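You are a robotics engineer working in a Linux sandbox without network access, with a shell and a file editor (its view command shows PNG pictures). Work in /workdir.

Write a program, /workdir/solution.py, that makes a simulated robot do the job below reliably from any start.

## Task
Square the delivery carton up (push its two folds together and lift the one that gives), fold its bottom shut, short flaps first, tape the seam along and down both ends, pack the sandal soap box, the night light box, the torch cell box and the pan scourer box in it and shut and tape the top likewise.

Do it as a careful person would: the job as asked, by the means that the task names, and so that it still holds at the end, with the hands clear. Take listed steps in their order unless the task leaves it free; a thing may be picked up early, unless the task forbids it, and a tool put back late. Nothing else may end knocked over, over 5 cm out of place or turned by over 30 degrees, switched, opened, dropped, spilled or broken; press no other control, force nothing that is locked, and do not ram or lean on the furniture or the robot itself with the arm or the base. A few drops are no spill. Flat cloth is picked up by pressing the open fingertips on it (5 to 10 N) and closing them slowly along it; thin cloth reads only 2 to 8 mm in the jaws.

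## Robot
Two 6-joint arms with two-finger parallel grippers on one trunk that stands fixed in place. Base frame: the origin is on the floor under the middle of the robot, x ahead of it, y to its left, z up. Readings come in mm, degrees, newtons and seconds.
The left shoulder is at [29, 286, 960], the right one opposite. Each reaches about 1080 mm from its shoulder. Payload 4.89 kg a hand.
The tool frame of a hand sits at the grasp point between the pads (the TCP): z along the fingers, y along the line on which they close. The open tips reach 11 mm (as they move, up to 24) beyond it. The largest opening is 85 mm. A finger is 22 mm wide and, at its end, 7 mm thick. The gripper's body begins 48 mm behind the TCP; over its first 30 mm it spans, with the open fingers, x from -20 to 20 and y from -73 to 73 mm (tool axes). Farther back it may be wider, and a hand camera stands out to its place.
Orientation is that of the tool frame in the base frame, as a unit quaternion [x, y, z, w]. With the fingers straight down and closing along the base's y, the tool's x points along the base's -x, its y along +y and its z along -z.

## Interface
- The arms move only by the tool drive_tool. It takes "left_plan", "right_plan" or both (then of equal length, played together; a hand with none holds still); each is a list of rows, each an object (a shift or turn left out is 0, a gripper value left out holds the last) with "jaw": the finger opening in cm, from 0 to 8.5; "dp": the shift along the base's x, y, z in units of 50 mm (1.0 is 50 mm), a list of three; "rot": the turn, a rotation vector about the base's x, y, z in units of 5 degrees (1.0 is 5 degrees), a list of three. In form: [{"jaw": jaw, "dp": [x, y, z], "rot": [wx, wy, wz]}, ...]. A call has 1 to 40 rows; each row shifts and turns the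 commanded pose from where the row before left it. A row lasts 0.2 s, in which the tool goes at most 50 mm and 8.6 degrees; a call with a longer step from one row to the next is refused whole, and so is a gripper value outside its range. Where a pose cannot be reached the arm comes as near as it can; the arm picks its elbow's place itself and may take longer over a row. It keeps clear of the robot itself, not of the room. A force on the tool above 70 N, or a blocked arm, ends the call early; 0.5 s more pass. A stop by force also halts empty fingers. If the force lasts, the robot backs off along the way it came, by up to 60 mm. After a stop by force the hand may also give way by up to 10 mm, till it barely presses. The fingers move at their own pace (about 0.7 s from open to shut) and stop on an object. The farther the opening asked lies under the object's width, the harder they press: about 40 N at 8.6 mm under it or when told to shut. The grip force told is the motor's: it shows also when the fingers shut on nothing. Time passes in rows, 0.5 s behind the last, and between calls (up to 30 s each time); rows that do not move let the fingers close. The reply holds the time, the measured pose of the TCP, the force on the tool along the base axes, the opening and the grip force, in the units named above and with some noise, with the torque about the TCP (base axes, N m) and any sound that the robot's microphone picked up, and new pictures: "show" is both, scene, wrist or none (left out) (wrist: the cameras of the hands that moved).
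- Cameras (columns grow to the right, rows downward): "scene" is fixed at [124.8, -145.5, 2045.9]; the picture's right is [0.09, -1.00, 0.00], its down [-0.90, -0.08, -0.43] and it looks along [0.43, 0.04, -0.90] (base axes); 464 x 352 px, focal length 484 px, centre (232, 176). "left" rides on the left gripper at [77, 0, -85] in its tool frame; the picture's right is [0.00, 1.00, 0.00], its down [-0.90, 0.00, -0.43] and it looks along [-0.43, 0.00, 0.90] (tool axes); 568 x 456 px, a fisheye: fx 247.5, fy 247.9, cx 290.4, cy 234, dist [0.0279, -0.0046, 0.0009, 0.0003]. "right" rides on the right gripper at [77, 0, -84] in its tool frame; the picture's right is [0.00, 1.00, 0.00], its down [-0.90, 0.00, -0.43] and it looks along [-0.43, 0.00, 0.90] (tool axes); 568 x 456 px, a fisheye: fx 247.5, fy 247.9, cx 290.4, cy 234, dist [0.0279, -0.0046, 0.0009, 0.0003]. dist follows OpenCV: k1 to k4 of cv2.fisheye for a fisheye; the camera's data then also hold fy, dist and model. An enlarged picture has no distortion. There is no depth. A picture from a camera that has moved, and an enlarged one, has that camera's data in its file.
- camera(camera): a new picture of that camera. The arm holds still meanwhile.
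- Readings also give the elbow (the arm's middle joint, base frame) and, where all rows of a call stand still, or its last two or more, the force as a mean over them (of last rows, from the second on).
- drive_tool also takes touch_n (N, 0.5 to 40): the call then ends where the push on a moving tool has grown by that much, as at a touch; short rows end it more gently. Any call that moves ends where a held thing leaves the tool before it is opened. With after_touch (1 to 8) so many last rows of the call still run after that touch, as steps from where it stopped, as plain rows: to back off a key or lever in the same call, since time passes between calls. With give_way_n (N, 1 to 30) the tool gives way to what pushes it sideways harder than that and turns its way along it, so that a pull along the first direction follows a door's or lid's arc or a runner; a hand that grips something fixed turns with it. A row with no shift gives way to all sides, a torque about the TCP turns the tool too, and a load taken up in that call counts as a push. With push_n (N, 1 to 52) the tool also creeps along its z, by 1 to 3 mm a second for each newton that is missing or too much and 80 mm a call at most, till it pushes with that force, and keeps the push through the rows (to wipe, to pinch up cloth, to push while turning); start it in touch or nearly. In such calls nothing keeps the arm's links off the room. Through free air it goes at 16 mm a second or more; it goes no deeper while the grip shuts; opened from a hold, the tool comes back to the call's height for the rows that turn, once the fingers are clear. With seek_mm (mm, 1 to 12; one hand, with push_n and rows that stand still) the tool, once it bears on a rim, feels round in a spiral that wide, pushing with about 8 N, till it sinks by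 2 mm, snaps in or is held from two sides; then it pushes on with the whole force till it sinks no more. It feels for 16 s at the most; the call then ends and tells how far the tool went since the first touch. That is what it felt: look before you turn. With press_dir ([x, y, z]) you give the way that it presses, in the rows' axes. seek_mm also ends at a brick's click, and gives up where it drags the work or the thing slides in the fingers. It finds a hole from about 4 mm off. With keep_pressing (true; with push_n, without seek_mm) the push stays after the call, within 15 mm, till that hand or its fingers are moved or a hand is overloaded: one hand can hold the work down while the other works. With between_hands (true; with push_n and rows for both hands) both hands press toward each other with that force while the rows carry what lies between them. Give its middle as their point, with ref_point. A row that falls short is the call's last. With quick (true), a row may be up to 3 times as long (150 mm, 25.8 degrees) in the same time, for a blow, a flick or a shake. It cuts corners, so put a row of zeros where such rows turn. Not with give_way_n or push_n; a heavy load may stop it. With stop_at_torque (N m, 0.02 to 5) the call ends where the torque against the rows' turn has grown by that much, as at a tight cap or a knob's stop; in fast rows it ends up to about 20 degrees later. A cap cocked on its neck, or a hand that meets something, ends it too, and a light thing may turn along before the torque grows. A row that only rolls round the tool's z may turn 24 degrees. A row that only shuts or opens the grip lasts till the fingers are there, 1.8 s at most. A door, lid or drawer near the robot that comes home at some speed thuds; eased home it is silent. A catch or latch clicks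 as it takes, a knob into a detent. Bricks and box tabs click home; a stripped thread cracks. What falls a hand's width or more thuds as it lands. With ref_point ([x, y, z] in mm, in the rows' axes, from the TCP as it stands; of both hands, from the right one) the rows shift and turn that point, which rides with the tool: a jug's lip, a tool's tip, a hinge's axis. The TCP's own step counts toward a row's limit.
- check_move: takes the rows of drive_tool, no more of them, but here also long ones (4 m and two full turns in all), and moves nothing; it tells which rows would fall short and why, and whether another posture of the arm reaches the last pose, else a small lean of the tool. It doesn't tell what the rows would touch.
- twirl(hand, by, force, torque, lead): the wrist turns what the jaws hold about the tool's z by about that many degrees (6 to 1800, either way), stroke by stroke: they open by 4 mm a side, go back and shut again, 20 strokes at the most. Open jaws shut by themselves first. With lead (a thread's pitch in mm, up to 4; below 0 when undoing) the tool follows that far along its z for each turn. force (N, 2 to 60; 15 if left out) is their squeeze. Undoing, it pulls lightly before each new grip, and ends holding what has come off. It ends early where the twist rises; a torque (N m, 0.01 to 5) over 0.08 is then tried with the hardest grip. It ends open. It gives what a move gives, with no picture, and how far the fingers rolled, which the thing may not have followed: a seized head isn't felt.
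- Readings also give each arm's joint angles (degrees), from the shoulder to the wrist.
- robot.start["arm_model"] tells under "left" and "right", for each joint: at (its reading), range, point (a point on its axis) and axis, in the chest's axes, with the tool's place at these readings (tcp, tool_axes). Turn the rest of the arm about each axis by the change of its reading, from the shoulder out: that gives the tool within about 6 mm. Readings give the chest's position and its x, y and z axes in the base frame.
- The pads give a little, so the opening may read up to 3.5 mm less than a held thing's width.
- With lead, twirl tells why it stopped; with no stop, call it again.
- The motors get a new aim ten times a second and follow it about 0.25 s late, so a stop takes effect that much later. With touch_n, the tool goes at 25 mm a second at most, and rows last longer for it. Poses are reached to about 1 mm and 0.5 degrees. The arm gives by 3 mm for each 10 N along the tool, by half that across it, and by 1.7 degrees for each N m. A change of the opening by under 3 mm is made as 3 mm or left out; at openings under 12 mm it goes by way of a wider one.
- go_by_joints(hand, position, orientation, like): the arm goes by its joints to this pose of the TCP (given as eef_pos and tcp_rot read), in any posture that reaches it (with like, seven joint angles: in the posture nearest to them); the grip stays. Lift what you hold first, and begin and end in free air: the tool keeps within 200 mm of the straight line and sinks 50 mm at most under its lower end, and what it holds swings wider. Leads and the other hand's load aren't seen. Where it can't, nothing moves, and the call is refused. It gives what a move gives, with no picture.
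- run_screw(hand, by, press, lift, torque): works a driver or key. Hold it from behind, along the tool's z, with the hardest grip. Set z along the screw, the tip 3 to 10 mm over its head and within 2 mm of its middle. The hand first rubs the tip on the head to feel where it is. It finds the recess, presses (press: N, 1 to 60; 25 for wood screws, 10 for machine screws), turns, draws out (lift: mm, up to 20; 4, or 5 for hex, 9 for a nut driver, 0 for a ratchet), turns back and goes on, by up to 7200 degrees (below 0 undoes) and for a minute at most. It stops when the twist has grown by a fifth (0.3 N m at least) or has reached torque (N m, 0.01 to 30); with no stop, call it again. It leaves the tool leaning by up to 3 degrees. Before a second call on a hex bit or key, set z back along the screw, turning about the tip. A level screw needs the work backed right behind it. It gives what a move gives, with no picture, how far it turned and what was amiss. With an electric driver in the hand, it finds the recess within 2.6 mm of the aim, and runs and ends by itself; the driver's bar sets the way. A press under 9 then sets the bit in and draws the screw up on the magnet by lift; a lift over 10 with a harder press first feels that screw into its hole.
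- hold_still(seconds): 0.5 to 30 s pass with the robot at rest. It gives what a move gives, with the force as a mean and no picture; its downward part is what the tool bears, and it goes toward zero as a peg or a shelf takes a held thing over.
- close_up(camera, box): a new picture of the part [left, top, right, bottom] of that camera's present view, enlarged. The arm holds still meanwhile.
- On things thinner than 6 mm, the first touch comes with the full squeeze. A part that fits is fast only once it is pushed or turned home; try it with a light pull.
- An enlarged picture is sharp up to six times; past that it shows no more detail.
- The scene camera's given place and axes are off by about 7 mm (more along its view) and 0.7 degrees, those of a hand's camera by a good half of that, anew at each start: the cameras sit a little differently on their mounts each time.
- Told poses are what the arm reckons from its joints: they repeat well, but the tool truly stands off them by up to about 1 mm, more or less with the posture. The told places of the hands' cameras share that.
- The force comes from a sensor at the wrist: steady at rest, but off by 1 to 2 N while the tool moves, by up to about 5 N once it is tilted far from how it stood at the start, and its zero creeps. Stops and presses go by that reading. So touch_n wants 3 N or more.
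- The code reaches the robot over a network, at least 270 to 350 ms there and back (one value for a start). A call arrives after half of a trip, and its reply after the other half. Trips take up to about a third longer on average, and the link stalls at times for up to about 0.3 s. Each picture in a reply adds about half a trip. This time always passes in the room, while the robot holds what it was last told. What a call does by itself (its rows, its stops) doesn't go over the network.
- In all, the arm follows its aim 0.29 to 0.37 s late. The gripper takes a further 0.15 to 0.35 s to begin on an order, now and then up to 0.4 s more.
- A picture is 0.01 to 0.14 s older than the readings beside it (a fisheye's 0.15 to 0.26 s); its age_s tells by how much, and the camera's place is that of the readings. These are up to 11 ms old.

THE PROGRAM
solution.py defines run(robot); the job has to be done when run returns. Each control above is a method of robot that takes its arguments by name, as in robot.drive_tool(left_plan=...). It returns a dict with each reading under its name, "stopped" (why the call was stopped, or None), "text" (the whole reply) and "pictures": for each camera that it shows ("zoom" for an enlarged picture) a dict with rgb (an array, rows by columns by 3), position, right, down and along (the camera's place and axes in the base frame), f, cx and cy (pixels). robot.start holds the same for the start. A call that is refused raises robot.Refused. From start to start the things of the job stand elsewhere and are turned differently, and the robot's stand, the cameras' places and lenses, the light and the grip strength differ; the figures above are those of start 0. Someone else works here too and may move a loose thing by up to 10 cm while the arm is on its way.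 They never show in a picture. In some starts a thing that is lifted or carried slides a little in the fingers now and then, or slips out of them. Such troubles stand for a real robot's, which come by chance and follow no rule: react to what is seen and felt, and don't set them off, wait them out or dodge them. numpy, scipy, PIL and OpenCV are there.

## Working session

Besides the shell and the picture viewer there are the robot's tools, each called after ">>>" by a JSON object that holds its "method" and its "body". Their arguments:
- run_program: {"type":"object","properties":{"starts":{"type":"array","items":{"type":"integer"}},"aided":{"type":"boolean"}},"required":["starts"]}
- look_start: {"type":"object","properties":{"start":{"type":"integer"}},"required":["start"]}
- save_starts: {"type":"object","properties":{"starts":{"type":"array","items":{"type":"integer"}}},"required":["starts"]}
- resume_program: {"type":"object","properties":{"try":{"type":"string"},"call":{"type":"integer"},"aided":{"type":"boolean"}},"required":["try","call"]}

Start 0 reads:
time_s: 0.0
left_eef_pos: [640.5, 148.4, 1016.8]
left_tcp_rot: [0.0, 1.0, 0.0, 0.001]
left_ft_force: [0.0, 0.0, 0.0]
left_moment: [0.0, 0.0, 0.0]
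left_width: 85.2
left_finger_force: 0.1
left_joint angles: [13.0, 20.3, 0.0, 84.5, 104.9, 90.0, 13.0]
left_elbow: [202.0, 380.3, 1358.9]
right_eef_pos: [490.8, -346.2, 982.0]
right_tcp_rot: [0.001, 1.0, 0.0, 0.0]
right_ft_force: [0.0, 0.0, 0.0]
right_moment: [0.0, 0.0, 0.0]
right_width: 85.2
right_finger_force: 0.0
right_joint angles: [-8.1, -5.7, 0.0, 119.6, 114.0, 90.0, -8.0]
right_elbow: [19.1, -407.0, 1383.0]
chest position: [-0.0, 0.1, 959.9]
chest axes: [[1.0, 0.0, 0.0], [0.0, 1.0, 0.0], [0.0, 0.0, 1.0]]
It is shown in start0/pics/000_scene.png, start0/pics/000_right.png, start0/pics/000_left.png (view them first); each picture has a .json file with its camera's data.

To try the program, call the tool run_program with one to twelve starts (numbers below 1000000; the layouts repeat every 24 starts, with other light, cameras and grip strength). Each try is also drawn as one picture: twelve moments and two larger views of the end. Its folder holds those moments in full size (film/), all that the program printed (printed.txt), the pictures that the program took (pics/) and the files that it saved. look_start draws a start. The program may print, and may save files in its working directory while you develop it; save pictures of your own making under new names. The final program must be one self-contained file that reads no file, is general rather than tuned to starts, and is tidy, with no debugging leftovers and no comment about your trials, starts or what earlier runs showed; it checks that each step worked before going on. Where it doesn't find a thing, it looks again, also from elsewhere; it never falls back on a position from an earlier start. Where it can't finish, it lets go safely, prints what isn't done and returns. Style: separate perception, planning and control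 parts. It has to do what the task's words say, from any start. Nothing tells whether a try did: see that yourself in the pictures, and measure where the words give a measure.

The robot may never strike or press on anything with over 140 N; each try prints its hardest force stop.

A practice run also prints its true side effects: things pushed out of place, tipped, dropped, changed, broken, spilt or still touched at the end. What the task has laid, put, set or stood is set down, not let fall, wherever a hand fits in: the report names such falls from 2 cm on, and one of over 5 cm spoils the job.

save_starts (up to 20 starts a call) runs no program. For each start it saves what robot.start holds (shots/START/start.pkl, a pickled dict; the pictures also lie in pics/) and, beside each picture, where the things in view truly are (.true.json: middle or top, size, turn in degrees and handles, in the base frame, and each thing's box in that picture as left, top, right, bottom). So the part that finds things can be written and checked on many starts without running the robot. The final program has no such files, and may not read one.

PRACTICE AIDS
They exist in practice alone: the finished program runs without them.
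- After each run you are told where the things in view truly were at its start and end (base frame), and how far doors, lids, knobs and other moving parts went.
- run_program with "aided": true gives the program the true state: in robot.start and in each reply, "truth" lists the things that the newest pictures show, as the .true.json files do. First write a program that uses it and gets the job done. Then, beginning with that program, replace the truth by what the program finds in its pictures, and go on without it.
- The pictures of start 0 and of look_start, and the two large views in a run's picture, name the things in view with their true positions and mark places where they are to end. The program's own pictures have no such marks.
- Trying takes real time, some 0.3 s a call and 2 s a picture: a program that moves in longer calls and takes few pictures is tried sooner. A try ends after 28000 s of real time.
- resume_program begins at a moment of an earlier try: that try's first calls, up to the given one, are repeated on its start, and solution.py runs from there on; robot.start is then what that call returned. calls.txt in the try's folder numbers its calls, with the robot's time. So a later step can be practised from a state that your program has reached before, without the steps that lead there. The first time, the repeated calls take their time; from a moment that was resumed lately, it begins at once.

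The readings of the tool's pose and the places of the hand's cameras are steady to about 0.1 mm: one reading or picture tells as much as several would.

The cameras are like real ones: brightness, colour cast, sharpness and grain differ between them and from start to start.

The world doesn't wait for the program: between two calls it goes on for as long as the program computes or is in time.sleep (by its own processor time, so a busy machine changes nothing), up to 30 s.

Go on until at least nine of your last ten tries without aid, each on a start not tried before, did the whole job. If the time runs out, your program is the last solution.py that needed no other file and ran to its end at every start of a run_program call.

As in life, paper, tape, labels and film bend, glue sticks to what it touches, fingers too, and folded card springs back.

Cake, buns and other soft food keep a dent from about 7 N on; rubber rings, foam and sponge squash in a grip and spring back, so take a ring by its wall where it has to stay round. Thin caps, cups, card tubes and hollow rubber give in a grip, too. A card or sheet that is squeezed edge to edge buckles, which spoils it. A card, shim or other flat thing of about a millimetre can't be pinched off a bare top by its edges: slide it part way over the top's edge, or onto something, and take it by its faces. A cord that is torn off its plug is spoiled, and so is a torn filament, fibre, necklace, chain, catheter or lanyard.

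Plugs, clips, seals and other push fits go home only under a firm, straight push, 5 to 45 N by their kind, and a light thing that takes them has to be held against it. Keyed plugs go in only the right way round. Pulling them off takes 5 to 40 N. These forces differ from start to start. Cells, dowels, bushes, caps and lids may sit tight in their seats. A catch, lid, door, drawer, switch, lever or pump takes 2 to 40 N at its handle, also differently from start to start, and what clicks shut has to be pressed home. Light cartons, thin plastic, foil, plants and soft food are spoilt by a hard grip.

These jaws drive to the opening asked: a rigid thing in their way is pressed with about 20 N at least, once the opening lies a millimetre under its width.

```bash
cd /workdir; ls -laR . | head -50; cat start0/pics/*.json; nproc; free -g; python3 -V
```

```text
.:
total 16
drwxr-xr-x  4 agent agent 4096 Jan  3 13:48 .
drwxr-xr-x 22 root  root  4096 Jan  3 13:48 ..
drwxr-xr-x  2 agent agent 4096 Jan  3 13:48 pics
drwxr-xr-x  3 agent agent 4096 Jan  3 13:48 start0

./pics:
total 8
drwxr-xr-x 2 agent agent 4096 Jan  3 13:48 .
drwxr-xr-x 4 agent agent 4096 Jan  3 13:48 ..

./start0:
total 12
drwxr-xr-x 3 agent agent 4096 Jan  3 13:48 .
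drwxr-xr-x 4 agent agent 4096 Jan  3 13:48 ..
drwxr-xr-x 2 agent agent 4096 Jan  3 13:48 pics

./start0/pics:
total 1008
drwxr-xr-x 2 agent agent   4096 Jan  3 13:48 .
drwxr-xr-x 3 agent agent   4096 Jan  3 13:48 ..
-rw-r--r-- 1 agent agent    268 Jan  1  1970 000_left.json
-rw-r--r-- 1 agent agent 398235 Jan  1  1970 000_left.png
-rw-r--r-- 1 agent agent    272 Jan  1  1970 000_right.json
-rw-r--r-- 1 agent agent 343503 Jan  1  1970 000_right.png
-rw-r--r-- 1 agent agent    193 Jan  1  1970 000_scene.json
-rw-r--r-- 1 agent agent 263972 Jan  1  1970 000_scene.png
{"position": [563.4, 149.1, 1100.5], "right": [-0.0009, 1.0, -0.0001], "down": [0.902, 0.0009, 0.4317], "along": [0.4317, 0.0003, -0.902], "f": 247.5, "cx": 290.4, "cy": 234.0, "fy": 247.9, "dist": [0.0279, -0.0046, 0.0009, 0.0003], "model": "fisheye", "age_s": 0.214}{"position": [413.8, -346.4, 1066.4], "right": [0.0004, 1.0, -0.0001], "down": [0.9025, -0.0003, 0.4308], "along": [0.4308, -0.0003, -0.9025], "f": 247.5, "cx": 290.4, "cy": 234.0, "fy": 247.9, "dist": [0.0279, -0.0046, 0.0009, 0.0003], "model": "fisheye", "age_s": 0.203}{"position": [124.8, -145.5, 2045.9], "right": [0.0911, -0.9958, 0.0], "down": [-0.9, -0.0823, -0.4281], "along": [0.4263, 0.039, -0.9037], "f": 483.6, "cx": 232.0, "cy": 176.0, "age_s": 0.047}2
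               total        used        free      shared  buff/cache   available
Mem:               3           0           3           0           0           3
Swap:              0           0           0
Python 3.13.15
```

View /workdir/start0/pics/000_scene.png

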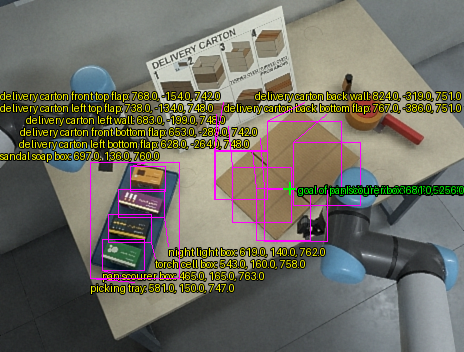

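View /workdir/start0/pics/000_left.png

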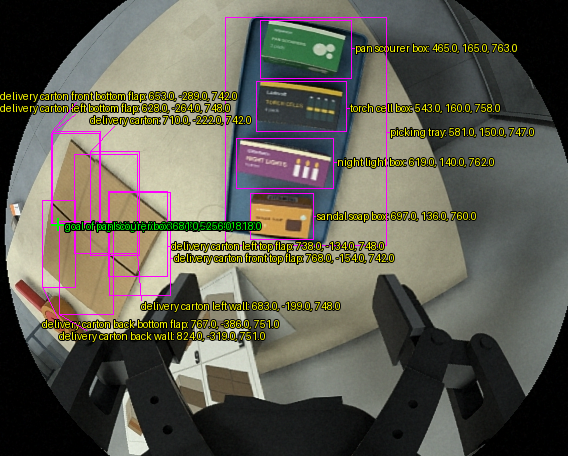

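View /workdir/start0/pics/000_right.png

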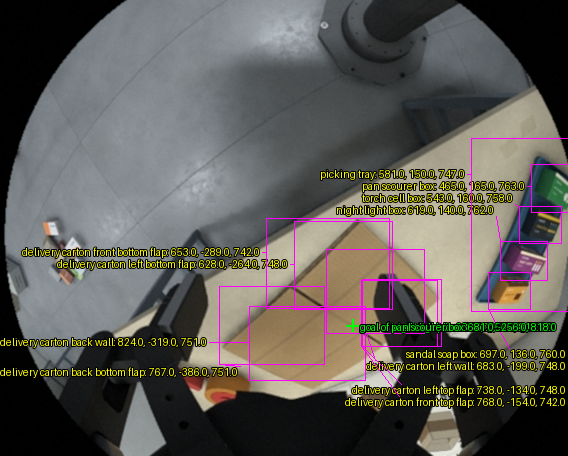

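>>> {"method": "save_starts", "body": {"starts": [0,1,2,3,4,5,6,7,8,9,10,11]}}

```text
shots/0: start.pkl, pics/000_scene.true.json, pics/000_right.true.json, pics/000_left.true.json
shots/1: start.pkl, pics/000_scene.true.json, pics/000_right.true.json, pics/000_left.true.json
shots/2: start.pkl, pics/000_scene.true.json, pics/000_right.true.json, pics/000_left.true.json
shots/3: start.pkl, pics/000_scene.true.json, pics/000_right.true.json, pics/000_left.true.json
shots/4: start.pkl, pics/000_scene.true.json, pics/000_right.true.json, pics/000_left.true.json
shots/5: start.pkl, pics/000_scene.true.json, pics/000_right.true.json, pics/000_left.true.json
shots/6: start.pkl, pics/000_scene.true.json, pics/000_right.true.json, pics/000_left.true.json
shots/7: start.pkl, pics/000_scene.true.json, pics/000_right.true.json, pics/000_left.true.json
shots/8: start.pkl, pics/000_scene.true.json, pics/000_right.true.json, pics/000_left.true.json
shots/9: start.pkl, pics/000_scene.true.json, pics/000_right.true.json, pics/000_left.true.json
shots/10: start.pkl, pics/000_scene.true.json, pics/000_right.true.json, pics/000_left.true.json
shots/11: start.pkl, pics/000_scene.true.json, pics/000_right.true.json, pics/000_left.true.json
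```

>>> {"method": "look_start", "body": {"start": 1}}

```text
time_s: 0.0
left_eef_pos: [528.8, 184.9, 989.3]
left_tcp_rot: [0.0, 1.0, 0.0, 0.0]
left_ft_force: [0.0, 0.0, 0.0]
left_moment: [0.0, 0.0, 0.0]
left_width: 85.3
left_finger_force: 0.0
left_joint angles: [11.8, 6.1, 0.0, 106.6, 112.7, 90.0, 11.8]
left_elbow: [103.0, 404.0, 1382.9]
right_eef_pos: [658.7, -340.5, 1019.2]
right_tcp_rot: [0.0, 1.0, 0.0, 0.0]
right_ft_force: [0.0, 0.0, 0.0]
right_moment: [0.0, 0.0, 0.0]
right_width: 85.3
right_finger_force: 0.1
right_joint angles: [-5.2, 15.3, 0.0, 90.8, 106.1, 90.0, -5.2]
right_elbow: [172.1, -422.9, 1370.1]
chest position: [-0.2, -0.2, 960.0]
chest axes: [[1.0, -0.0004, 0.0], [0.0004, 1.0, 0.0], [0.0, 0.0, 1.0]]
pictures: runs/002_start1/pics/000_scene.png, runs/002_start1/pics/000_right.png, runs/002_start1/pics/000_left.png
```

```bash
cd /workdir; python3 -c "
import json
for e in json.load(open('shots/0/pics/000_scene.true.json')):print(e)
"; cat shots/0/pics/000_scene.true.json | head -c 300; python3 -c "
import pickle
d=pickle.load(open('shots/0/start.pkl','rb'))
for k,v in d.items():
    if k!='pictures': print(k,v)
print({k:list(v.keys()) for k,v in d['pictures'].items()})
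"; pip list 2>/dev/null
```

```text
time_s
things
{"time_s": 0.0, "things": [{"name": "delivery carton", "centre": [710.0, -222.0, 742.0], "size": [220.0, 101.0, 4.0], "yaw": -40.0, "tilt": 0, "foot_top_z": [740.0, 743.0]}, {"name": "sandal soap box", "centre": [697.0, 136.0, 760.0], "size": [85.0, 52.0, 32.0], "yaw": 84.0, "tilt": 0, "foot_top_z":stopped None
text time_s: 0.0
left_eef_pos: [640.5, 148.4, 1016.8]
left_tcp_rot: [0.0, 1.0, 0.0, 0.001]
left_ft_force: [0.0, 0.0, 0.0]
left_moment: [0.0, 0.0, 0.0]
left_width: 85.2
left_finger_force: 0.1
left_joint angles: [13.0, 20.3, 0.0, 84.5, 104.9, 90.0, 13.0]
left_elbow: [202.0, 380.3, 1358.9]
right_eef_pos: [490.8, -346.2, 982.0]
right_tcp_rot: [0.001, 1.0, 0.0, 0.0]
right_ft_force: [0.0, 0.0, 0.0]
right_moment: [0.0, 0.0, 0.0]
right_width: 85.2
right_finger_force: 0.0
right_joint angles: [-8.1, -5.7, 0.0, 119.6, 114.0, 90.0, -8.0]
right_elbow: [19.1, -407.0, 1383.0]
chest position: [-0.0, 0.1, 959.9]
chest axes: [[1.0, 0.0, 0.0], [0.0, 1.0, 0.0], [0.0, 0.0, 1.0]]
time_s 0.0
left_eef_pos [640.5, 148.4, 1016.8]
left_tcp_rot [0.0, 1.0, 0.0, 0.001]
left_ft_force [0.0, 0.0, 0.0]
left_moment [0.0, 0.0, 0.0]
left_width 85.2
left_finger_force 0.1
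left_joint angles [13.0, 20.3, 0.0, 84.5, 104.9, 90.0, 13.0]
left_elbow [202.0, 380.3, 1358.9]
right_eef_pos [490.8, -346.2, 982.0]
right_tcp_rot [0.001, 1.0, 0.0, 0.0]
right_ft_force [0.0, 0.0, 0.0]
right_moment [0.0, 0.0, 0.0]
right_width 85.2
right_finger_force 0.0
right_joint angles [-8.1, -5.7, 0.0, 119.6, 114.0, 90.0, -8.0]
right_elbow [19.1, -407.0, 1383.0]
chest position [-0.0, 0.1, 959.9]
chest axes [[1.0, 0.0, 0.0], [0.0, 1.0, 0.0], [0.0, 0.0, 1.0]]
arm_model {'left': {'at': [13.01, 20.27, 0.0, 84.51, 104.88, 90.02, 12.99], 'range': [[-170.0, 170.0], [-95.0, 112.0], [0.0, 0.0], [2.0, 164.0], [-66.0, 273.0], [-170.0, 170.0], [-175.0, 175.0]], 'point': [[60.0, 420.0, 0.0], [28.9, 285.5, 0.0], [28.9, 285.5, 0.0], [201.9, 380.0, 398.7], [571.2, 294.7, 298.7], [542.6, 171.0, 298.7], [640.2, 148.5, 198.9]], 'axis': [[0.0, 0.0, -1.0], [0.2251, 0.9743, 0.0], [0.0, 0.0, 0.0], [0.2251, 0.9743, 0.0], [-0.2251, -0.9743, 0.0], [0.9743, -0.2251, 0.0018], [-0.0018, 0.0, 1.0]], 'slides': [False, False, False, False, False, False, False], 'tcp': [640.5, 148.5, 56.8], 'tool_axes': [[-1.0, 0.0003, -0.0018], [0.0003, 1.0, 0.0], [0.0018, 0.0, -1.0]]}, 'right': {'at': [-8.1, -5.71, 0.0, 119.64, 113.97, 90.01, -8.01], 'range': [[-170.0, 170.0], [-95.0, 112.0], [0.0, 0.0], [2.0, 164.0], [-66.0, 273.0], [-170.0, 170.0], [-175.0, 175.0]], 'point': [[60.0, -420.0, 0.0], [79.4, -283.4, 0.0], [79.4, -283.4, 0.0], [19.2, -407.1, 422.9], [373.9, -457.6, 263.8], [391.8, -331.9, 263.8], [490.8, -346.0, 163.9]], 'axis': [[0.0, 0.0, 1.0], [0.1409, 0.99, 0.0], [0.0, 0.0, 0.0], [0.1409, 0.99, 0.0], [-0.1409, -0.99, 0.0], [-0.99, 0.1409, -0.0006], [0.0005, -0.0003, -1.0]], 'slides': [False, False, False, False, False, False, False], 'tcp': [490.9, -346.0, 21.9], 'tool_axes': [[-1.0, 0.0014, -0.0005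], [0.0014, 1.0, -0.0003], [0.0005, -0.0003, -1.0]]}}
{'scene': ['position', 'right', 'down', 'along', 'f', 'cx', 'cy', 'age_s', 'rgb'], 'right': ['position', 'right', 'down', 'along', 'f', 'cx', 'cy', 'fy', 'dist', 'model', 'age_s', 'rgb'], 'left': ['position', 'right', 'down', 'along', 'f', 'cx', 'cy', 'fy', 'dist', 'model', 'age_s', 'rgb']}
```

>>> {"method": "save_starts", "body": {"starts": [12,13,14,15,16,17,18,19,20,21,22,23]}}

```text
shots/12: start.pkl, pics/000_scene.true.json, pics/000_right.true.json, pics/000_left.true.json
shots/13: start.pkl, pics/000_scene.true.json, pics/000_right.true.json, pics/000_left.true.json
shots/14: start.pkl, pics/000_scene.true.json, pics/000_right.true.json, pics/000_left.true.json
shots/15: start.pkl, pics/000_scene.true.json, pics/000_right.true.json, pics/000_left.true.json
shots/16: start.pkl, pics/000_scene.true.json, pics/000_right.true.json, pics/000_left.true.json
shots/17: start.pkl, pics/000_scene.true.json, pics/000_right.true.json, pics/000_left.true.json
shots/18: start.pkl, pics/000_scene.true.json, pics/000_right.true.json, pics/000_left.true.json
shots/19: start.pkl, pics/000_scene.true.json, pics/000_right.true.json, pics/000_left.true.json
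shots/20: start.pkl, pics/000_scene.true.json, pics/000_right.true.json, pics/000_left.true.json
shots/21: start.pkl, pics/000_scene.true.json, pics/000_right.true.json, pics/000_left.true.json
shots/22: start.pkl, pics/000_scene.true.json, pics/000_right.true.json, pics/000_left.true.json
shots/23: start.pkl, pics/000_scene.true.json, pics/000_right.true.json, pics/000_left.true.json
```

```bash
cd /workdir; python3 -c "
import json
for s in [0,1]:
  seen=set()
  for c in ['scene','left','right']:
    for e in json.load(open(f'shots/{s}/pics/000_{c}.true.json'))['things']:
        if e['name'] in seen: continue
        seen.add(e['name']);print(e)
  print()
"; python3 -c "
import numpy, scipy, cv2, PIL; print(numpy.__version__, scipy.__version__, cv2.__version__, PIL.__version__)
try:
  import matplotlib; print('mpl')
except Exception as e: print(e)
try:
  import mujoco; print('mj')
except Exception as e: print(e)
"
mkdir -p tmp; python3 -c "
import pickle, cv2, numpy as np
ims=[pickle.load(open(f'shots/{s}/start.pkl','rb'))['pictures']['scene']['rgb'] for s in range(24)]
for k in range(2):
  m=np.vstack([np.hstack(ims[k*12+r*4:k*12+r*4+4]) for r in range(3)])
  cv2.imwrite(f'tmp/all{k}.png',m[...,::-1])
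"
```

```text
{'name': 'delivery carton', 'centre': [710.0, -222.0, 742.0], 'size': [220.0, 101.0, 4.0], 'yaw': -40.0, 'tilt': 0, 'foot_top_z': [740.0, 743.0]}
{'name': 'sandal soap box', 'centre': [697.0, 136.0, 760.0], 'size': [85.0, 52.0, 32.0], 'yaw': 84.0, 'tilt': 0, 'foot_top_z': [744.0, 776.0], 'box': [130, 166, 165, 191]}
{'name': 'delivery carton inside', 'top': [681.0, -256.0, 818.0], 'size': [208.0, 138.0], 'yaw': -40.0}
{'name': 'night light box', 'centre': [619.0, 140.0, 762.0], 'size': [118.0, 42.0, 36.0], 'yaw': 79.0, 'tilt': 0, 'foot_top_z': [744.0, 780.0], 'box': [118, 189, 164, 217]}
{'name': 'torch cell box', 'centre': [543.0, 160.0, 758.0], 'size': [104.0, 52.0, 28.0], 'yaw': 83.0, 'tilt': 0, 'foot_top_z': [744.0, 772.0], 'box': [108, 214, 151, 242]}
{'name': 'pan scourer box', 'centre': [465.0, 165.0, 763.0], 'size': [95.0, 50.0, 38.0], 'yaw': 78.0, 'tilt': 0, 'foot_top_z': [744.0, 782.0], 'box': [102, 239, 144, 270]}
{'name': 'picking tray', 'centre': [581.0, 150.0, 747.0], 'size': [160.0, 320.0, 14.0], 'yaw': 81.0, 'tilt': 0, 'foot_top_z': [740.0, 754.0], 'box': [90, 162, 179, 278]}
{'name': 'delivery carton left bottom flap', 'centre': [628.0, -264.0, 748.0], 'handles': [[627.0, -302.0, 749.0]], 'moves': 'turns', 'axis': [0.76, -0.65, 0.03], 'pivot': [653.0, -234.0, 748.0], 'now': 0.0, 'shut_open': [90.0, 0.0], 'box': [256, 188, 310, 240]}
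{'name': 'delivery carton front bottom flap', 'centre': [653.0, -289.0, 742.0], 'handles': [[606.0, -289.0, 742.0]], 'moves': 'turns', 'axis': [-0.76, 0.65, 0.0], 'pivot': [677.0, -260.0, 742.0], 'now': 0.0, 'shut_open': [90.0, 0.0], 'box': [264, 188, 327, 241]}
{'name': 'delivery carton left wall', 'centre': [683.0, -199.0, 748.0], 'moves': 'turns', 'axis': [-0.65, -0.76, 0.0], 'pivot': [740.0, -247.0, 749.0], 'now': 2.0, 'shut_open': [90.0, 0.0], 'box': [232, 167, 291, 222]}
{'name': 'delivery carton back bottom flap', 'centre': [767.0, -386.0, 751.0], 'handles': [[775.0, -432.0, 751.0]], 'moves': 'turns', 'axis': [0.76, -0.65, 0.0], 'pivot': [791.0, -357.0, 751.0], 'now': 0.0, 'shut_open': [90.0, 0.0], 'box': [293, 142, 360, 205]}
{'name': 'delivery carton left top flap', 'centre': [738.0, -134.0, 748.0], 'handles': [[757.0, -111.0, 748.0]], 'moves': 'turns', 'axis': [-0.76, 0.65, -0.03], 'pivot': [714.0, -163.0, 748.0], 'now': 0.0, 'shut_open': [90.0, 0.0], 'box': [215, 151, 267, 199]}
{'name': 'delivery carton back wall', 'centre': [824.0, -319.0, 751.0], 'moves': 'turns', 'axis': [-0.65, -0.76, 0.0], 'pivot': [908.0, -390.0, 749.0], 'now': 178.0, 'shut_open': [90.0, 0.0], 'box': [267, 121, 341, 189]}
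{'name': 'delivery carton front top flap', 'centre': [768.0, -154.0, 742.0], 'handles': [[787.0, -131.0, 742.0]], 'moves': 'turns', 'axis': [0.76, -0.65, 0.0], 'pivot': [743.0, -183.0, 742.0], 'now': 0.0, 'shut_open': [90.0, 0.0], 'box': [214, 150, 267, 199]}

{'name': 'delivery carton', 'centre': [514.0, -161.0, 742.0], 'size': [220.0, 101.0, 4.0], 'yaw': -90.0, 'tilt': 0, 'foot_top_z': [740.0, 743.0]}
{'name': 'sandal soap box', 'centre': [696.0, 161.0, 760.0], 'size': [85.0, 52.0, 32.0], 'yaw': 111.0, 'tilt': 0, 'foot_top_z': [744.0, 776.0], 'box': [97, 101, 138, 139]}
{'name': 'delivery carton inside', 'top': [469.0, -161.0, 818.0], 'size': [208.0, 138.0], 'yaw': -90.0}
{'name': 'night light box', 'centre': [624.0, 129.0, 762.0], 'size': [118.0, 42.0, 36.0], 'yaw': 106.0, 'tilt': 0, 'foot_top_z': [744.0, 780.0], 'box': [99, 128, 157, 166]}
{'name': 'torch cell box', 'centre': [547.0, 112.0, 758.0], 'size': [104.0, 52.0, 28.0], 'yaw': 110.0, 'tilt': 0, 'foot_top_z': [744.0, 772.0], 'box': [108, 159, 162, 200]}
{'name': 'pan scourer box', 'centre': [476.0, 80.0, 763.0], 'size': [95.0, 50.0, 38.0], 'yaw': 105.0, 'tilt': 0, 'foot_top_z': [744.0, 782.0], 'box': [123, 189, 174, 228]}
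{'name': 'picking tray', 'centre': [586.0, 121.0, 747.0], 'size': [160.0, 320.0, 14.0], 'yaw': 108.0, 'tilt': 0, 'foot_top_z': [740.0, 754.0], 'box': [84, 97, 188, 242]}
{'name': 'delivery carton back top flap', 'centre': [602.0, -311.0, 751.0], 'handles': [[632.0, -311.0, 751.0]], 'moves': 'turns', 'axis': [0.0, 1.0, 0.0], 'pivot': [564.0, -311.0, 751.0], 'now': 0.0, 'shut_open': [90.0, 0.0], 'box': [274, 133, 371, 167]}
{'name': 'carton leaflet', 'centre': [856.0, -277.0, 873.0], 'size': [420.0, 193.0, 265.0], 'yaw': -94.0, 'tilt': 0, 'foot_top_z': [740.0, 1005.0], 'box': [209, 0, 389, 95]}
{'name': 'delivery carton back wall', 'centre': [514.0, -311.0, 751.0], 'moves': 'turns', 'axis': [-1.0, 0.0, 0.0], 'pivot': [513.0, -421.0, 749.0], 'now': 178.0, 'shut_open': [90.0, 0.0], 'box': [275, 163, 380, 211]}
{'name': 'delivery carton front top flap', 'centre': [603.0, -161.0, 742.0], 'handles': [[633.0, -161.0, 742.0]], 'moves': 'turns', 'axis': [0.0, -1.0, 0.0], 'pivot': [565.0, -161.0, 742.0], 'now': 0.0, 'shut_open': [90.0, 0.0], 'box': [209, 138, 277, 169]}
{'name': 'delivery carton left top flap', 'centre': [599.0, -126.0, 748.0], 'handles': [[629.0, -126.0, 748.0]], 'moves': 'turns', 'axis': [0.0, 1.0, -0.03], 'pivot': [561.0, -126.0, 748.0], 'now': 0.0, 'shut_open': [90.0, 0.0], 'box': [209, 138, 274, 172]}
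{'name': 'delivery carton back bottom flap', 'centre': [425.0, -311.0, 751.0], 'handles': [[395.0, -346.0, 751.0]], 'moves': 'turns', 'axis': [0.0, -1.0, 0.0], 'pivot': [463.0, -311.0, 751.0], 'now': 0.0, 'shut_open': [90.0, 0.0], 'box': [281, 206, 384, 245]}
{'name': 'delivery carton left wall', 'centre': [514.0, -126.0, 748.0], 'moves': 'turns', 'axis': [-1.0, 0.0, 0.0], 'pivot': [514.0, -201.0, 749.0], 'now': 2.0, 'shut_open': [90.0, 0.0], 'box': [209, 169, 279, 213]}
{'name': 'red tape gun', 'centre': [490.0, -603.0, 769.0], 'size': [307.0, 125.0, 58.0], 'yaw': 25.0, 'tilt': 0, 'foot_top_z': [740.0, 798.0], 'handles': [[412.0, -658.0, 769.0]], 'box': [420, 117, 464, 212]}
{'name': 'delivery carton front bottom flap', 'centre': [425.0, -161.0, 742.0], 'handles': [[395.0, -125.0, 742.0]], 'moves': 'turns', 'axis': [0.0, 1.0, 0.0], 'pivot': [463.0, -161.0, 742.0], 'now': 0.0, 'shut_open': [90.0, 0.0], 'box': [213, 211, 313, 249]}

2.3.5 1.16.1 4.12.0 12.3.0
No module named 'matplotlib'
mj
```

View /workdir/tmp/all0.png

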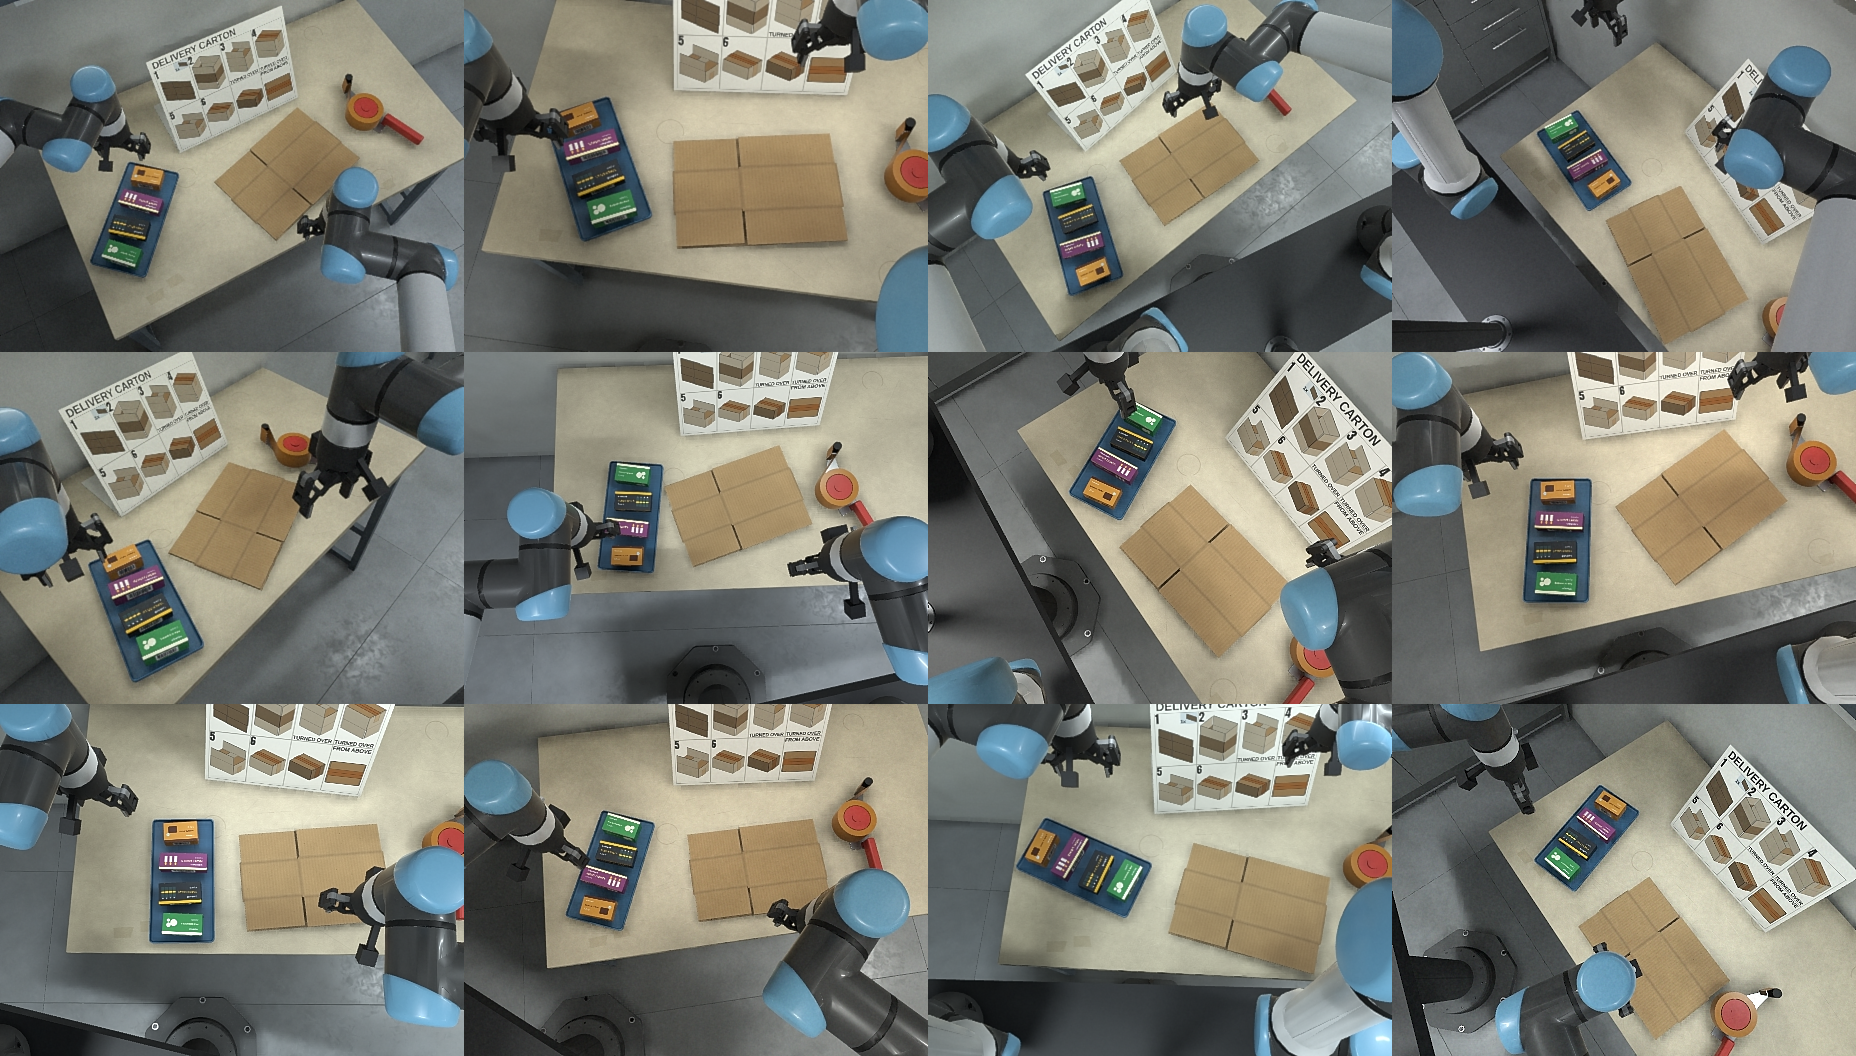

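View /workdir/tmp/all1.png

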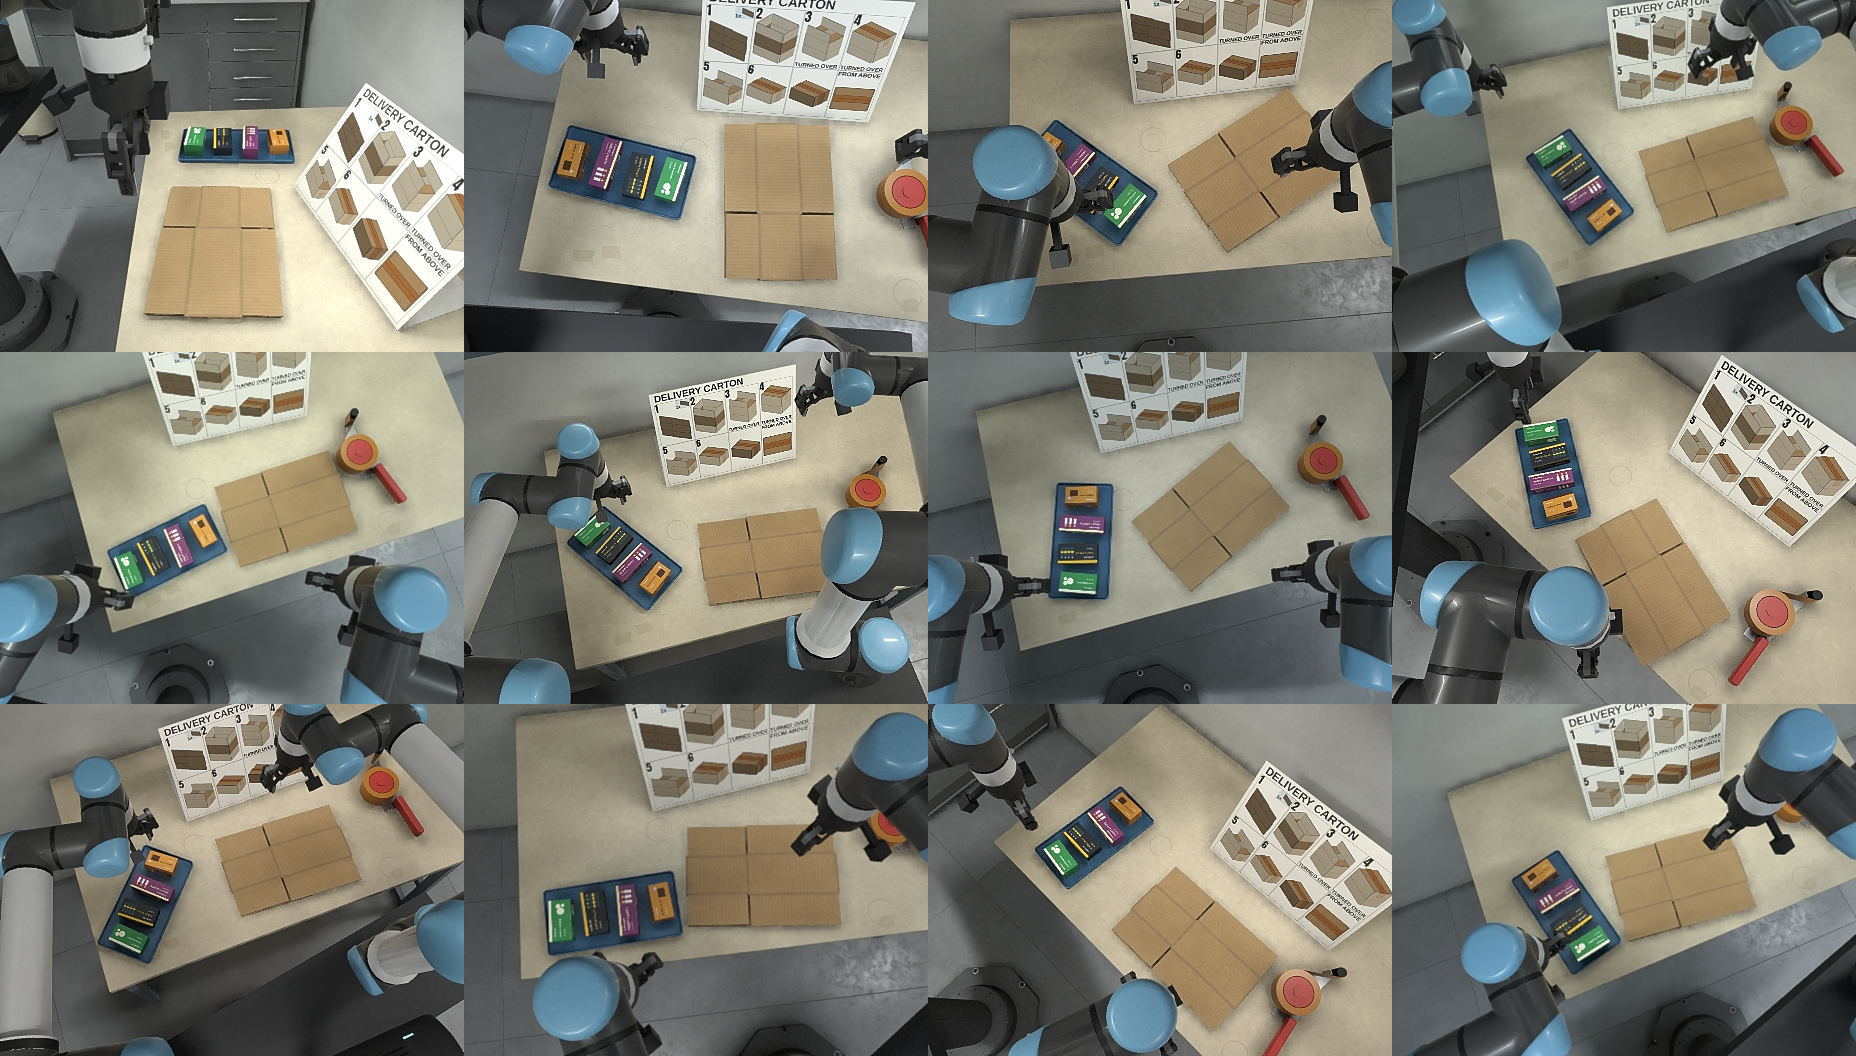

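```bash
mkdir -p /workdir/dev && cd /workdir && cat > dev/base0.py <<'EOF'
import math, json, pickle
import numpy as np, cv2
from scipy.spatial.transform import Rotation as Rot

def unit(v):
    v=np.asarray(v,float); return v/np.linalg.norm(v)
def frame(z,y=None,x=None):
    z=unit(z)
    if y is not None:
        y=np.asarray(y,float); y=unit(y-z*(y@z)); x=np.cross(y,z)
    else:
        x=np.asarray(x,float); x=unit(x-z*(x@z)); y=np.cross(z,x)
    return np.column_stack([x,y,z])
class Bot:
    def __init__(s,robot):
        s.r=robot; s.last=robot.start; s.n=0
    def pose(s,h):
        return np.array(s.last[h+'_eef_pos'],float), Rot.from_quat(s.last[h+'_tcp_rot']).as_matrix()
    def rows(s,h,wps,step=40,rstep=8,n=None):
        p,R=s.pose(h); rows=[]
        for wp in wps:
            q,Q=wp[0],wp[1]
            q=np.asarray(q,float); Q=R if Q is None else Q
            rv=np.degrees(Rot.from_matrix(Q@R.T).as_rotvec())
            k=max(1,math.ceil(np.linalg.norm(q-p)/step),math.ceil(np.linalg.norm(rv)/rstep))
            for i in range(k):
                row={'dp':list((q-p)/k/50),'rot':list(rv/k/5)}
                if len(wp)>2 and wp[2] is not None: row['jaw']=wp[2]/10
                rows.append(row)
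            p,R=q,Q
        return rows
    def go(s,left=None,right=None,step=40,rstep=8,**kw):
        pl={}
        if left: pl['left_plan']=s.rows('left',left,step,rstep)
        if right: pl['right_plan']=s.rows('right',right,step,rstep)
        n=max(len(v) for v in pl.values())
        for v in pl.values(): v+= [{'dp':[0,0,0]}]*(n-len(v))
        for i in range(0,n,40):
            s.last=s.r.drive_tool(**{k:v[i:i+40] for k,v in pl.items()},**kw)
            if s.last['stopped']: print('STOP',s.last['stopped']); break
        return s.last
EOF
cat > dev/e1.py <<'EOF'
def run(robot):
    b=Bot(robot)
    r=b.go(left=[([500,420,1100],None)],right=[([400,-600,1100],None)],show='both')
    print(r['text']); print(r.keys())
    for t in r['truth']: print(t)
    robot.close_up(camera='scene',box=[200,0,400,120])
    robot.close_up(camera='scene',box=[400,100,464,200])
    D=frame([0,0,-1],y=[0,1,0])
    # leaflet
    r=b.go(right=[([600,-277,1000],frame([0.5,0,-0.87],y=[0,1,0]))],show='wrist')
    print(r['text'])
    robot.close_up(camera='right',box=[140,130,440,400])
    r=b.go(right=[([560,-277,1020],frame([0.6,0,-0.8],y=[0,1,0]))],show='wrist')
    # gun
    r=b.go(right=[([480,-603,1000],frame([-0.43,0,-0.9],y=[0,1,0]))],show='wrist')
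    r=b.go(right=[([480,-603,880],frame([-0.43,0,-0.9],y=[0,1,0]))],show='wrist')
    print(r['text'])
    robot.close_up(camera='right',box=[160,60,420,400])
    r=b.go(right=[([600,-560,860],frame([-0.43,0,-0.9],y=[0,1,0]))],show='wrist')
    robot.close_up(camera='right',box=[190,130,390,330])
    r=b.go(right=[([520,-220,950],frame([-0.43,0,-0.9],y=[0,1,0]))],show='wrist')
    print(r['text'])
EOF
cat dev/base0.py dev/e1.py > solution.py
```

```text
(no output)
```

>>> {"method": "run_program", "body": {"starts": [1], "aided": true}}

```text
start 1: the program ran to its end; ended at 22 s after 12 calls; force stops 0; side effects: none; picture: runs/004_start1/film.png
truly, at the start (base frame, mm): delivery carton middle [514.0, -161.0, 742.0], turned -90.0 degrees; sandal soap box middle [696.0, 161.0, 760.0], turned 111.0 degrees; delivery carton inside top [469.0, -161.0, 818.0], turned -90.0 degrees; night light box middle [624.0, 129.0, 762.0], turned 106.0 degrees; torch cell box middle [547.0, 112.0, 758.0], turned 110.0 degrees; pan scourer box middle [476.0, 80.0, 763.0], turned 105.0 degrees; picking tray middle [586.0, 121.0, 747.0], turned 108.0 degrees; delivery carton back top flap middle [602.0, -311.0, 751.0], turned to 0.0 degrees (shut 90.0, open 0.0); carton leaflet middle [856.0, -277.0, 873.0], turned -94.0 degrees; delivery carton back wall middle [514.0, -311.0, 751.0], turned to 178.0 degrees (shut 90.0, open 0.0); delivery carton front top flap middle [603.0, -161.0, 742.0], turned to 0.0 degrees (shut 90.0, open 0.0); delivery carton left top flap middle [599.0, -126.0, 748.0], turned to 0.0 degrees (shut 90.0, open 0.0); delivery carton back bottom flap middle [425.0, -311.0, 751.0], turned to 0.0 degrees (shut 90.0, open 0.0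); delivery carton left wall middle [514.0, -126.0, 748.0], turned to 2.0 degrees (shut 90.0, open 0.0); red tape gun middle [490.0, -603.0, 769.0], turned 25.0 degrees; delivery carton front bottom flap middle [425.0, -161.0, 742.0], turned to 0.0 degrees (shut 90.0, open 0.0)
truly, at the end (base frame, mm): delivery carton middle [514.0, -161.0, 742.0], turned -90.0 degrees; sandal soap box middle [696.0, 161.0, 760.0], turned 111.0 degrees; delivery carton inside top [469.0, -161.0, 818.0], turned -90.0 degrees; night light box middle [624.0, 129.0, 762.0], turned 106.0 degrees; torch cell box middle [547.0, 112.0, 758.0], turned 110.0 degrees; pan scourer box middle [476.0, 80.0, 763.0], turned 105.0 degrees; delivery carton back wall middle [514.0, -311.0, 751.0], turned to 178.0 degrees (shut 90.0, open 0.0); delivery carton left wall middle [514.0, -126.0, 748.0], turned to 2.0 degrees (shut 90.0, open 0.0); delivery carton front top flap middle [603.0, -161.0, 742.0], turned to 0.0 degrees (shut 90.0, open 0.0); delivery carton back top flap middle [602.0, -311.0, 751.0], turned to 0.0 degrees (shut 90.0, open 0.0); delivery carton front bottom flap middle [425.0, -161.0, 742.0], turned to 0.0 degrees (shut 90.0, open 0.0); delivery carton left top flap middle [599.0, -126.0, 748.0], turned to 0.0 degrees (shut 90.0, open 0.0); delivery carton back bottom flap middle [425.0, -311.0, 751.0], turned to 0.0 degrees (shut 90.0, open 0.0); delivery carton left bottom flap middle [429.0, -126.0, 748.0], turned to 0.0 degrees (shut 90.0, open 0.0); carton leaflet middle [856.0, -277.0, 873.0], turned -94.0 degrees; picking tray middle [586.0, 121.0, 747.0], turned 108.0 degrees
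truly, parts that move: delivery carton back top flap turns from 90 (shut) to 0 (open) degrees: 0 at the start, 0 to 0 on the way, 0 at the end; delivery carton back wall turns from 90 (shut) to 0 (open) degrees: 178 at the start, 178 to 178 on the way, 178 at the end; delivery carton front top flap turns from 90 (shut) to 0 (open) degrees: 0 at the start, 0 to 0 on the way, 0 at the end; delivery carton left top flap turns from 90 (shut) to 0 (open) degrees: 0 at the start, 0 to 0 on the way, 0 at the end; delivery carton back bottom flap turns from 90 (shut) to 0 (open) degrees: 0 at the start, 0 to 0 on the way, 0 at the end; delivery carton left wall turns from 90 (shut) to 0 (open) degrees: 2 at the start, 2 to 2 on the way, 2 at the end; delivery carton front bottom flap turns from 90 (shut) to 0 (open) degrees: 0 at the start, 0 to 0 on the way, 0 at the end; delivery carton left bottom flap turns from 90 (shut) to 0 (open) degrees: 0 at the start, 0 to 0 on the way, 0 at the end
 'tilt': 0, 'foot_top_z': [744.0, 782.0]}
{'name': 'red tape gun', 'centre': [490.0, -603.0, 769.0], 'size': [307.0, 125.0, 58.0], 'yaw': 25.0, 'tilt': 0, 'foot_top_z': [740.0, 798.0], 'handles': [[412.0, -658.0, 769.0]]}
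time_s: 7.5
left_eef_pos: [499.5, 420.3, 1099.8]
left_tcp_rot: [0.0, 1.0, 0.0, 0.0]
left_ft_force: [-0.2, -0.2, -0.4]
left_moment: [0.03, -0.01, 0.01]
left_width: 85.3
left_finger_force: 0.0
left_joint angles: [-17.8, -9.6, 0.0, 105.1, 95.4, 90.0, -17.8]
left_elbow: [-5.9, 392.1, 1379.1]
right_eef_pos: [599.3, -278.0, 1000.4]
right_tcp_rot: [0.003, 0.967, -0.002, 0.254]
right_ft_force: [0.4, -0.3, 0.6]
right_moment: [0.04, 0.09, 0.02]
right_width: 85.3
right_finger_force: 0.1
right_joint angles: [1.3, 1.9, 0.0, 122.7, 154.0, 90.9, 1.4]
right_elbow: [73.9, -412.9, 1385.1]
right joints allow a turn about the tool's z of: [170.0, -170.0]
chest position: [-0.3, -0.2, 960.0]
chest axes: [[1.0, 0.0001, 0.0001], [-0.0001, 1.0, 0.0], [-0.0001, 0.0, 1.0]]
time_s: 14.7
left_eef_pos: [499.6, 420.4, 1099.7]
left_tcp_rot: [0.0, 1.0, 0.0, 0.0]
left_ft_force: [0.3, 0.2, -0.1]
left_moment: [-0.02, 0.04, 0.0]
left_width: 85.3
left_finger_force: 0.0
left_joint angles: [-17.8, -9.6, 0.0, 105.1, 95.4, 90.0, -17.8]
left_elbow: [-5.9, 391.9, 1379.1]
right_eef_pos: [480.2, -602.2, 880.3]
right_tcp_rot: [-0.001, 0.975, -0.003, -0.223]
right_ft_force: [-0.3, 0.5, 0.9]
right_moment: [-0.06, -0.11, 0.03]
right_width: 85.3
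right_finger_force: 0.0
right_joint angles: [-32.9, 17.7, 0.0, 108.2, 104.0, 104.0, -30.3]
right_elbow: [172.0, -484.0, 1365.0]
right joints allow a turn about the tool's z of: [200.0, -140.0]
chest position: [-0.3, -0.1, 960.0]
chest axes: [[1.0, 0.0, 0.0001], [0.0, 1.0, -0.0001], [-0.0001, 0.0001, 1.0]]
time_s: 21.1
left_eef_pos: [499.7, 420.2, 1099.6]
left_tcp_rot: [0.0, 1.0, 0.0, -0.001]
left_ft_force: [0.0, -0.3, 0.0]
left_moment: [0.04, 0.01, 0.0]
left_width: 85.3
left_finger_force: 0.0
left_joint angles: [-17.8, -9.6, 0.0, 105.1, 95.4, 90.0, -17.8]
left_elbow: [-5.9, 391.9, 1379.1]
right_eef_pos: [519.7, -220.1, 950.4]
right_tcp_rot: [-0.002, 0.976, -0.004, -0.219]
right_ft_force: [0.3, 0.0, 0.3]
right_moment: [-0.02, 0.0, 0.0]
right_width: 85.3
right_finger_force: 0.1
right_joint angles: [6.8, 18.0, 0.0, 94.9, 87.7, 87.7, 6.1]
right_elbow: [190.0, -397.0, 1364.0]
right joints allow a turn about the tool's z of: [170.0, -180.0]
chest position: [-0.1, -0.3, 960.0]
chest axes: [[1.0, 0.0, -0.0001], [0.0, 1.0, 0.0001], [0.0001, -0.0001, 1.0]]
```

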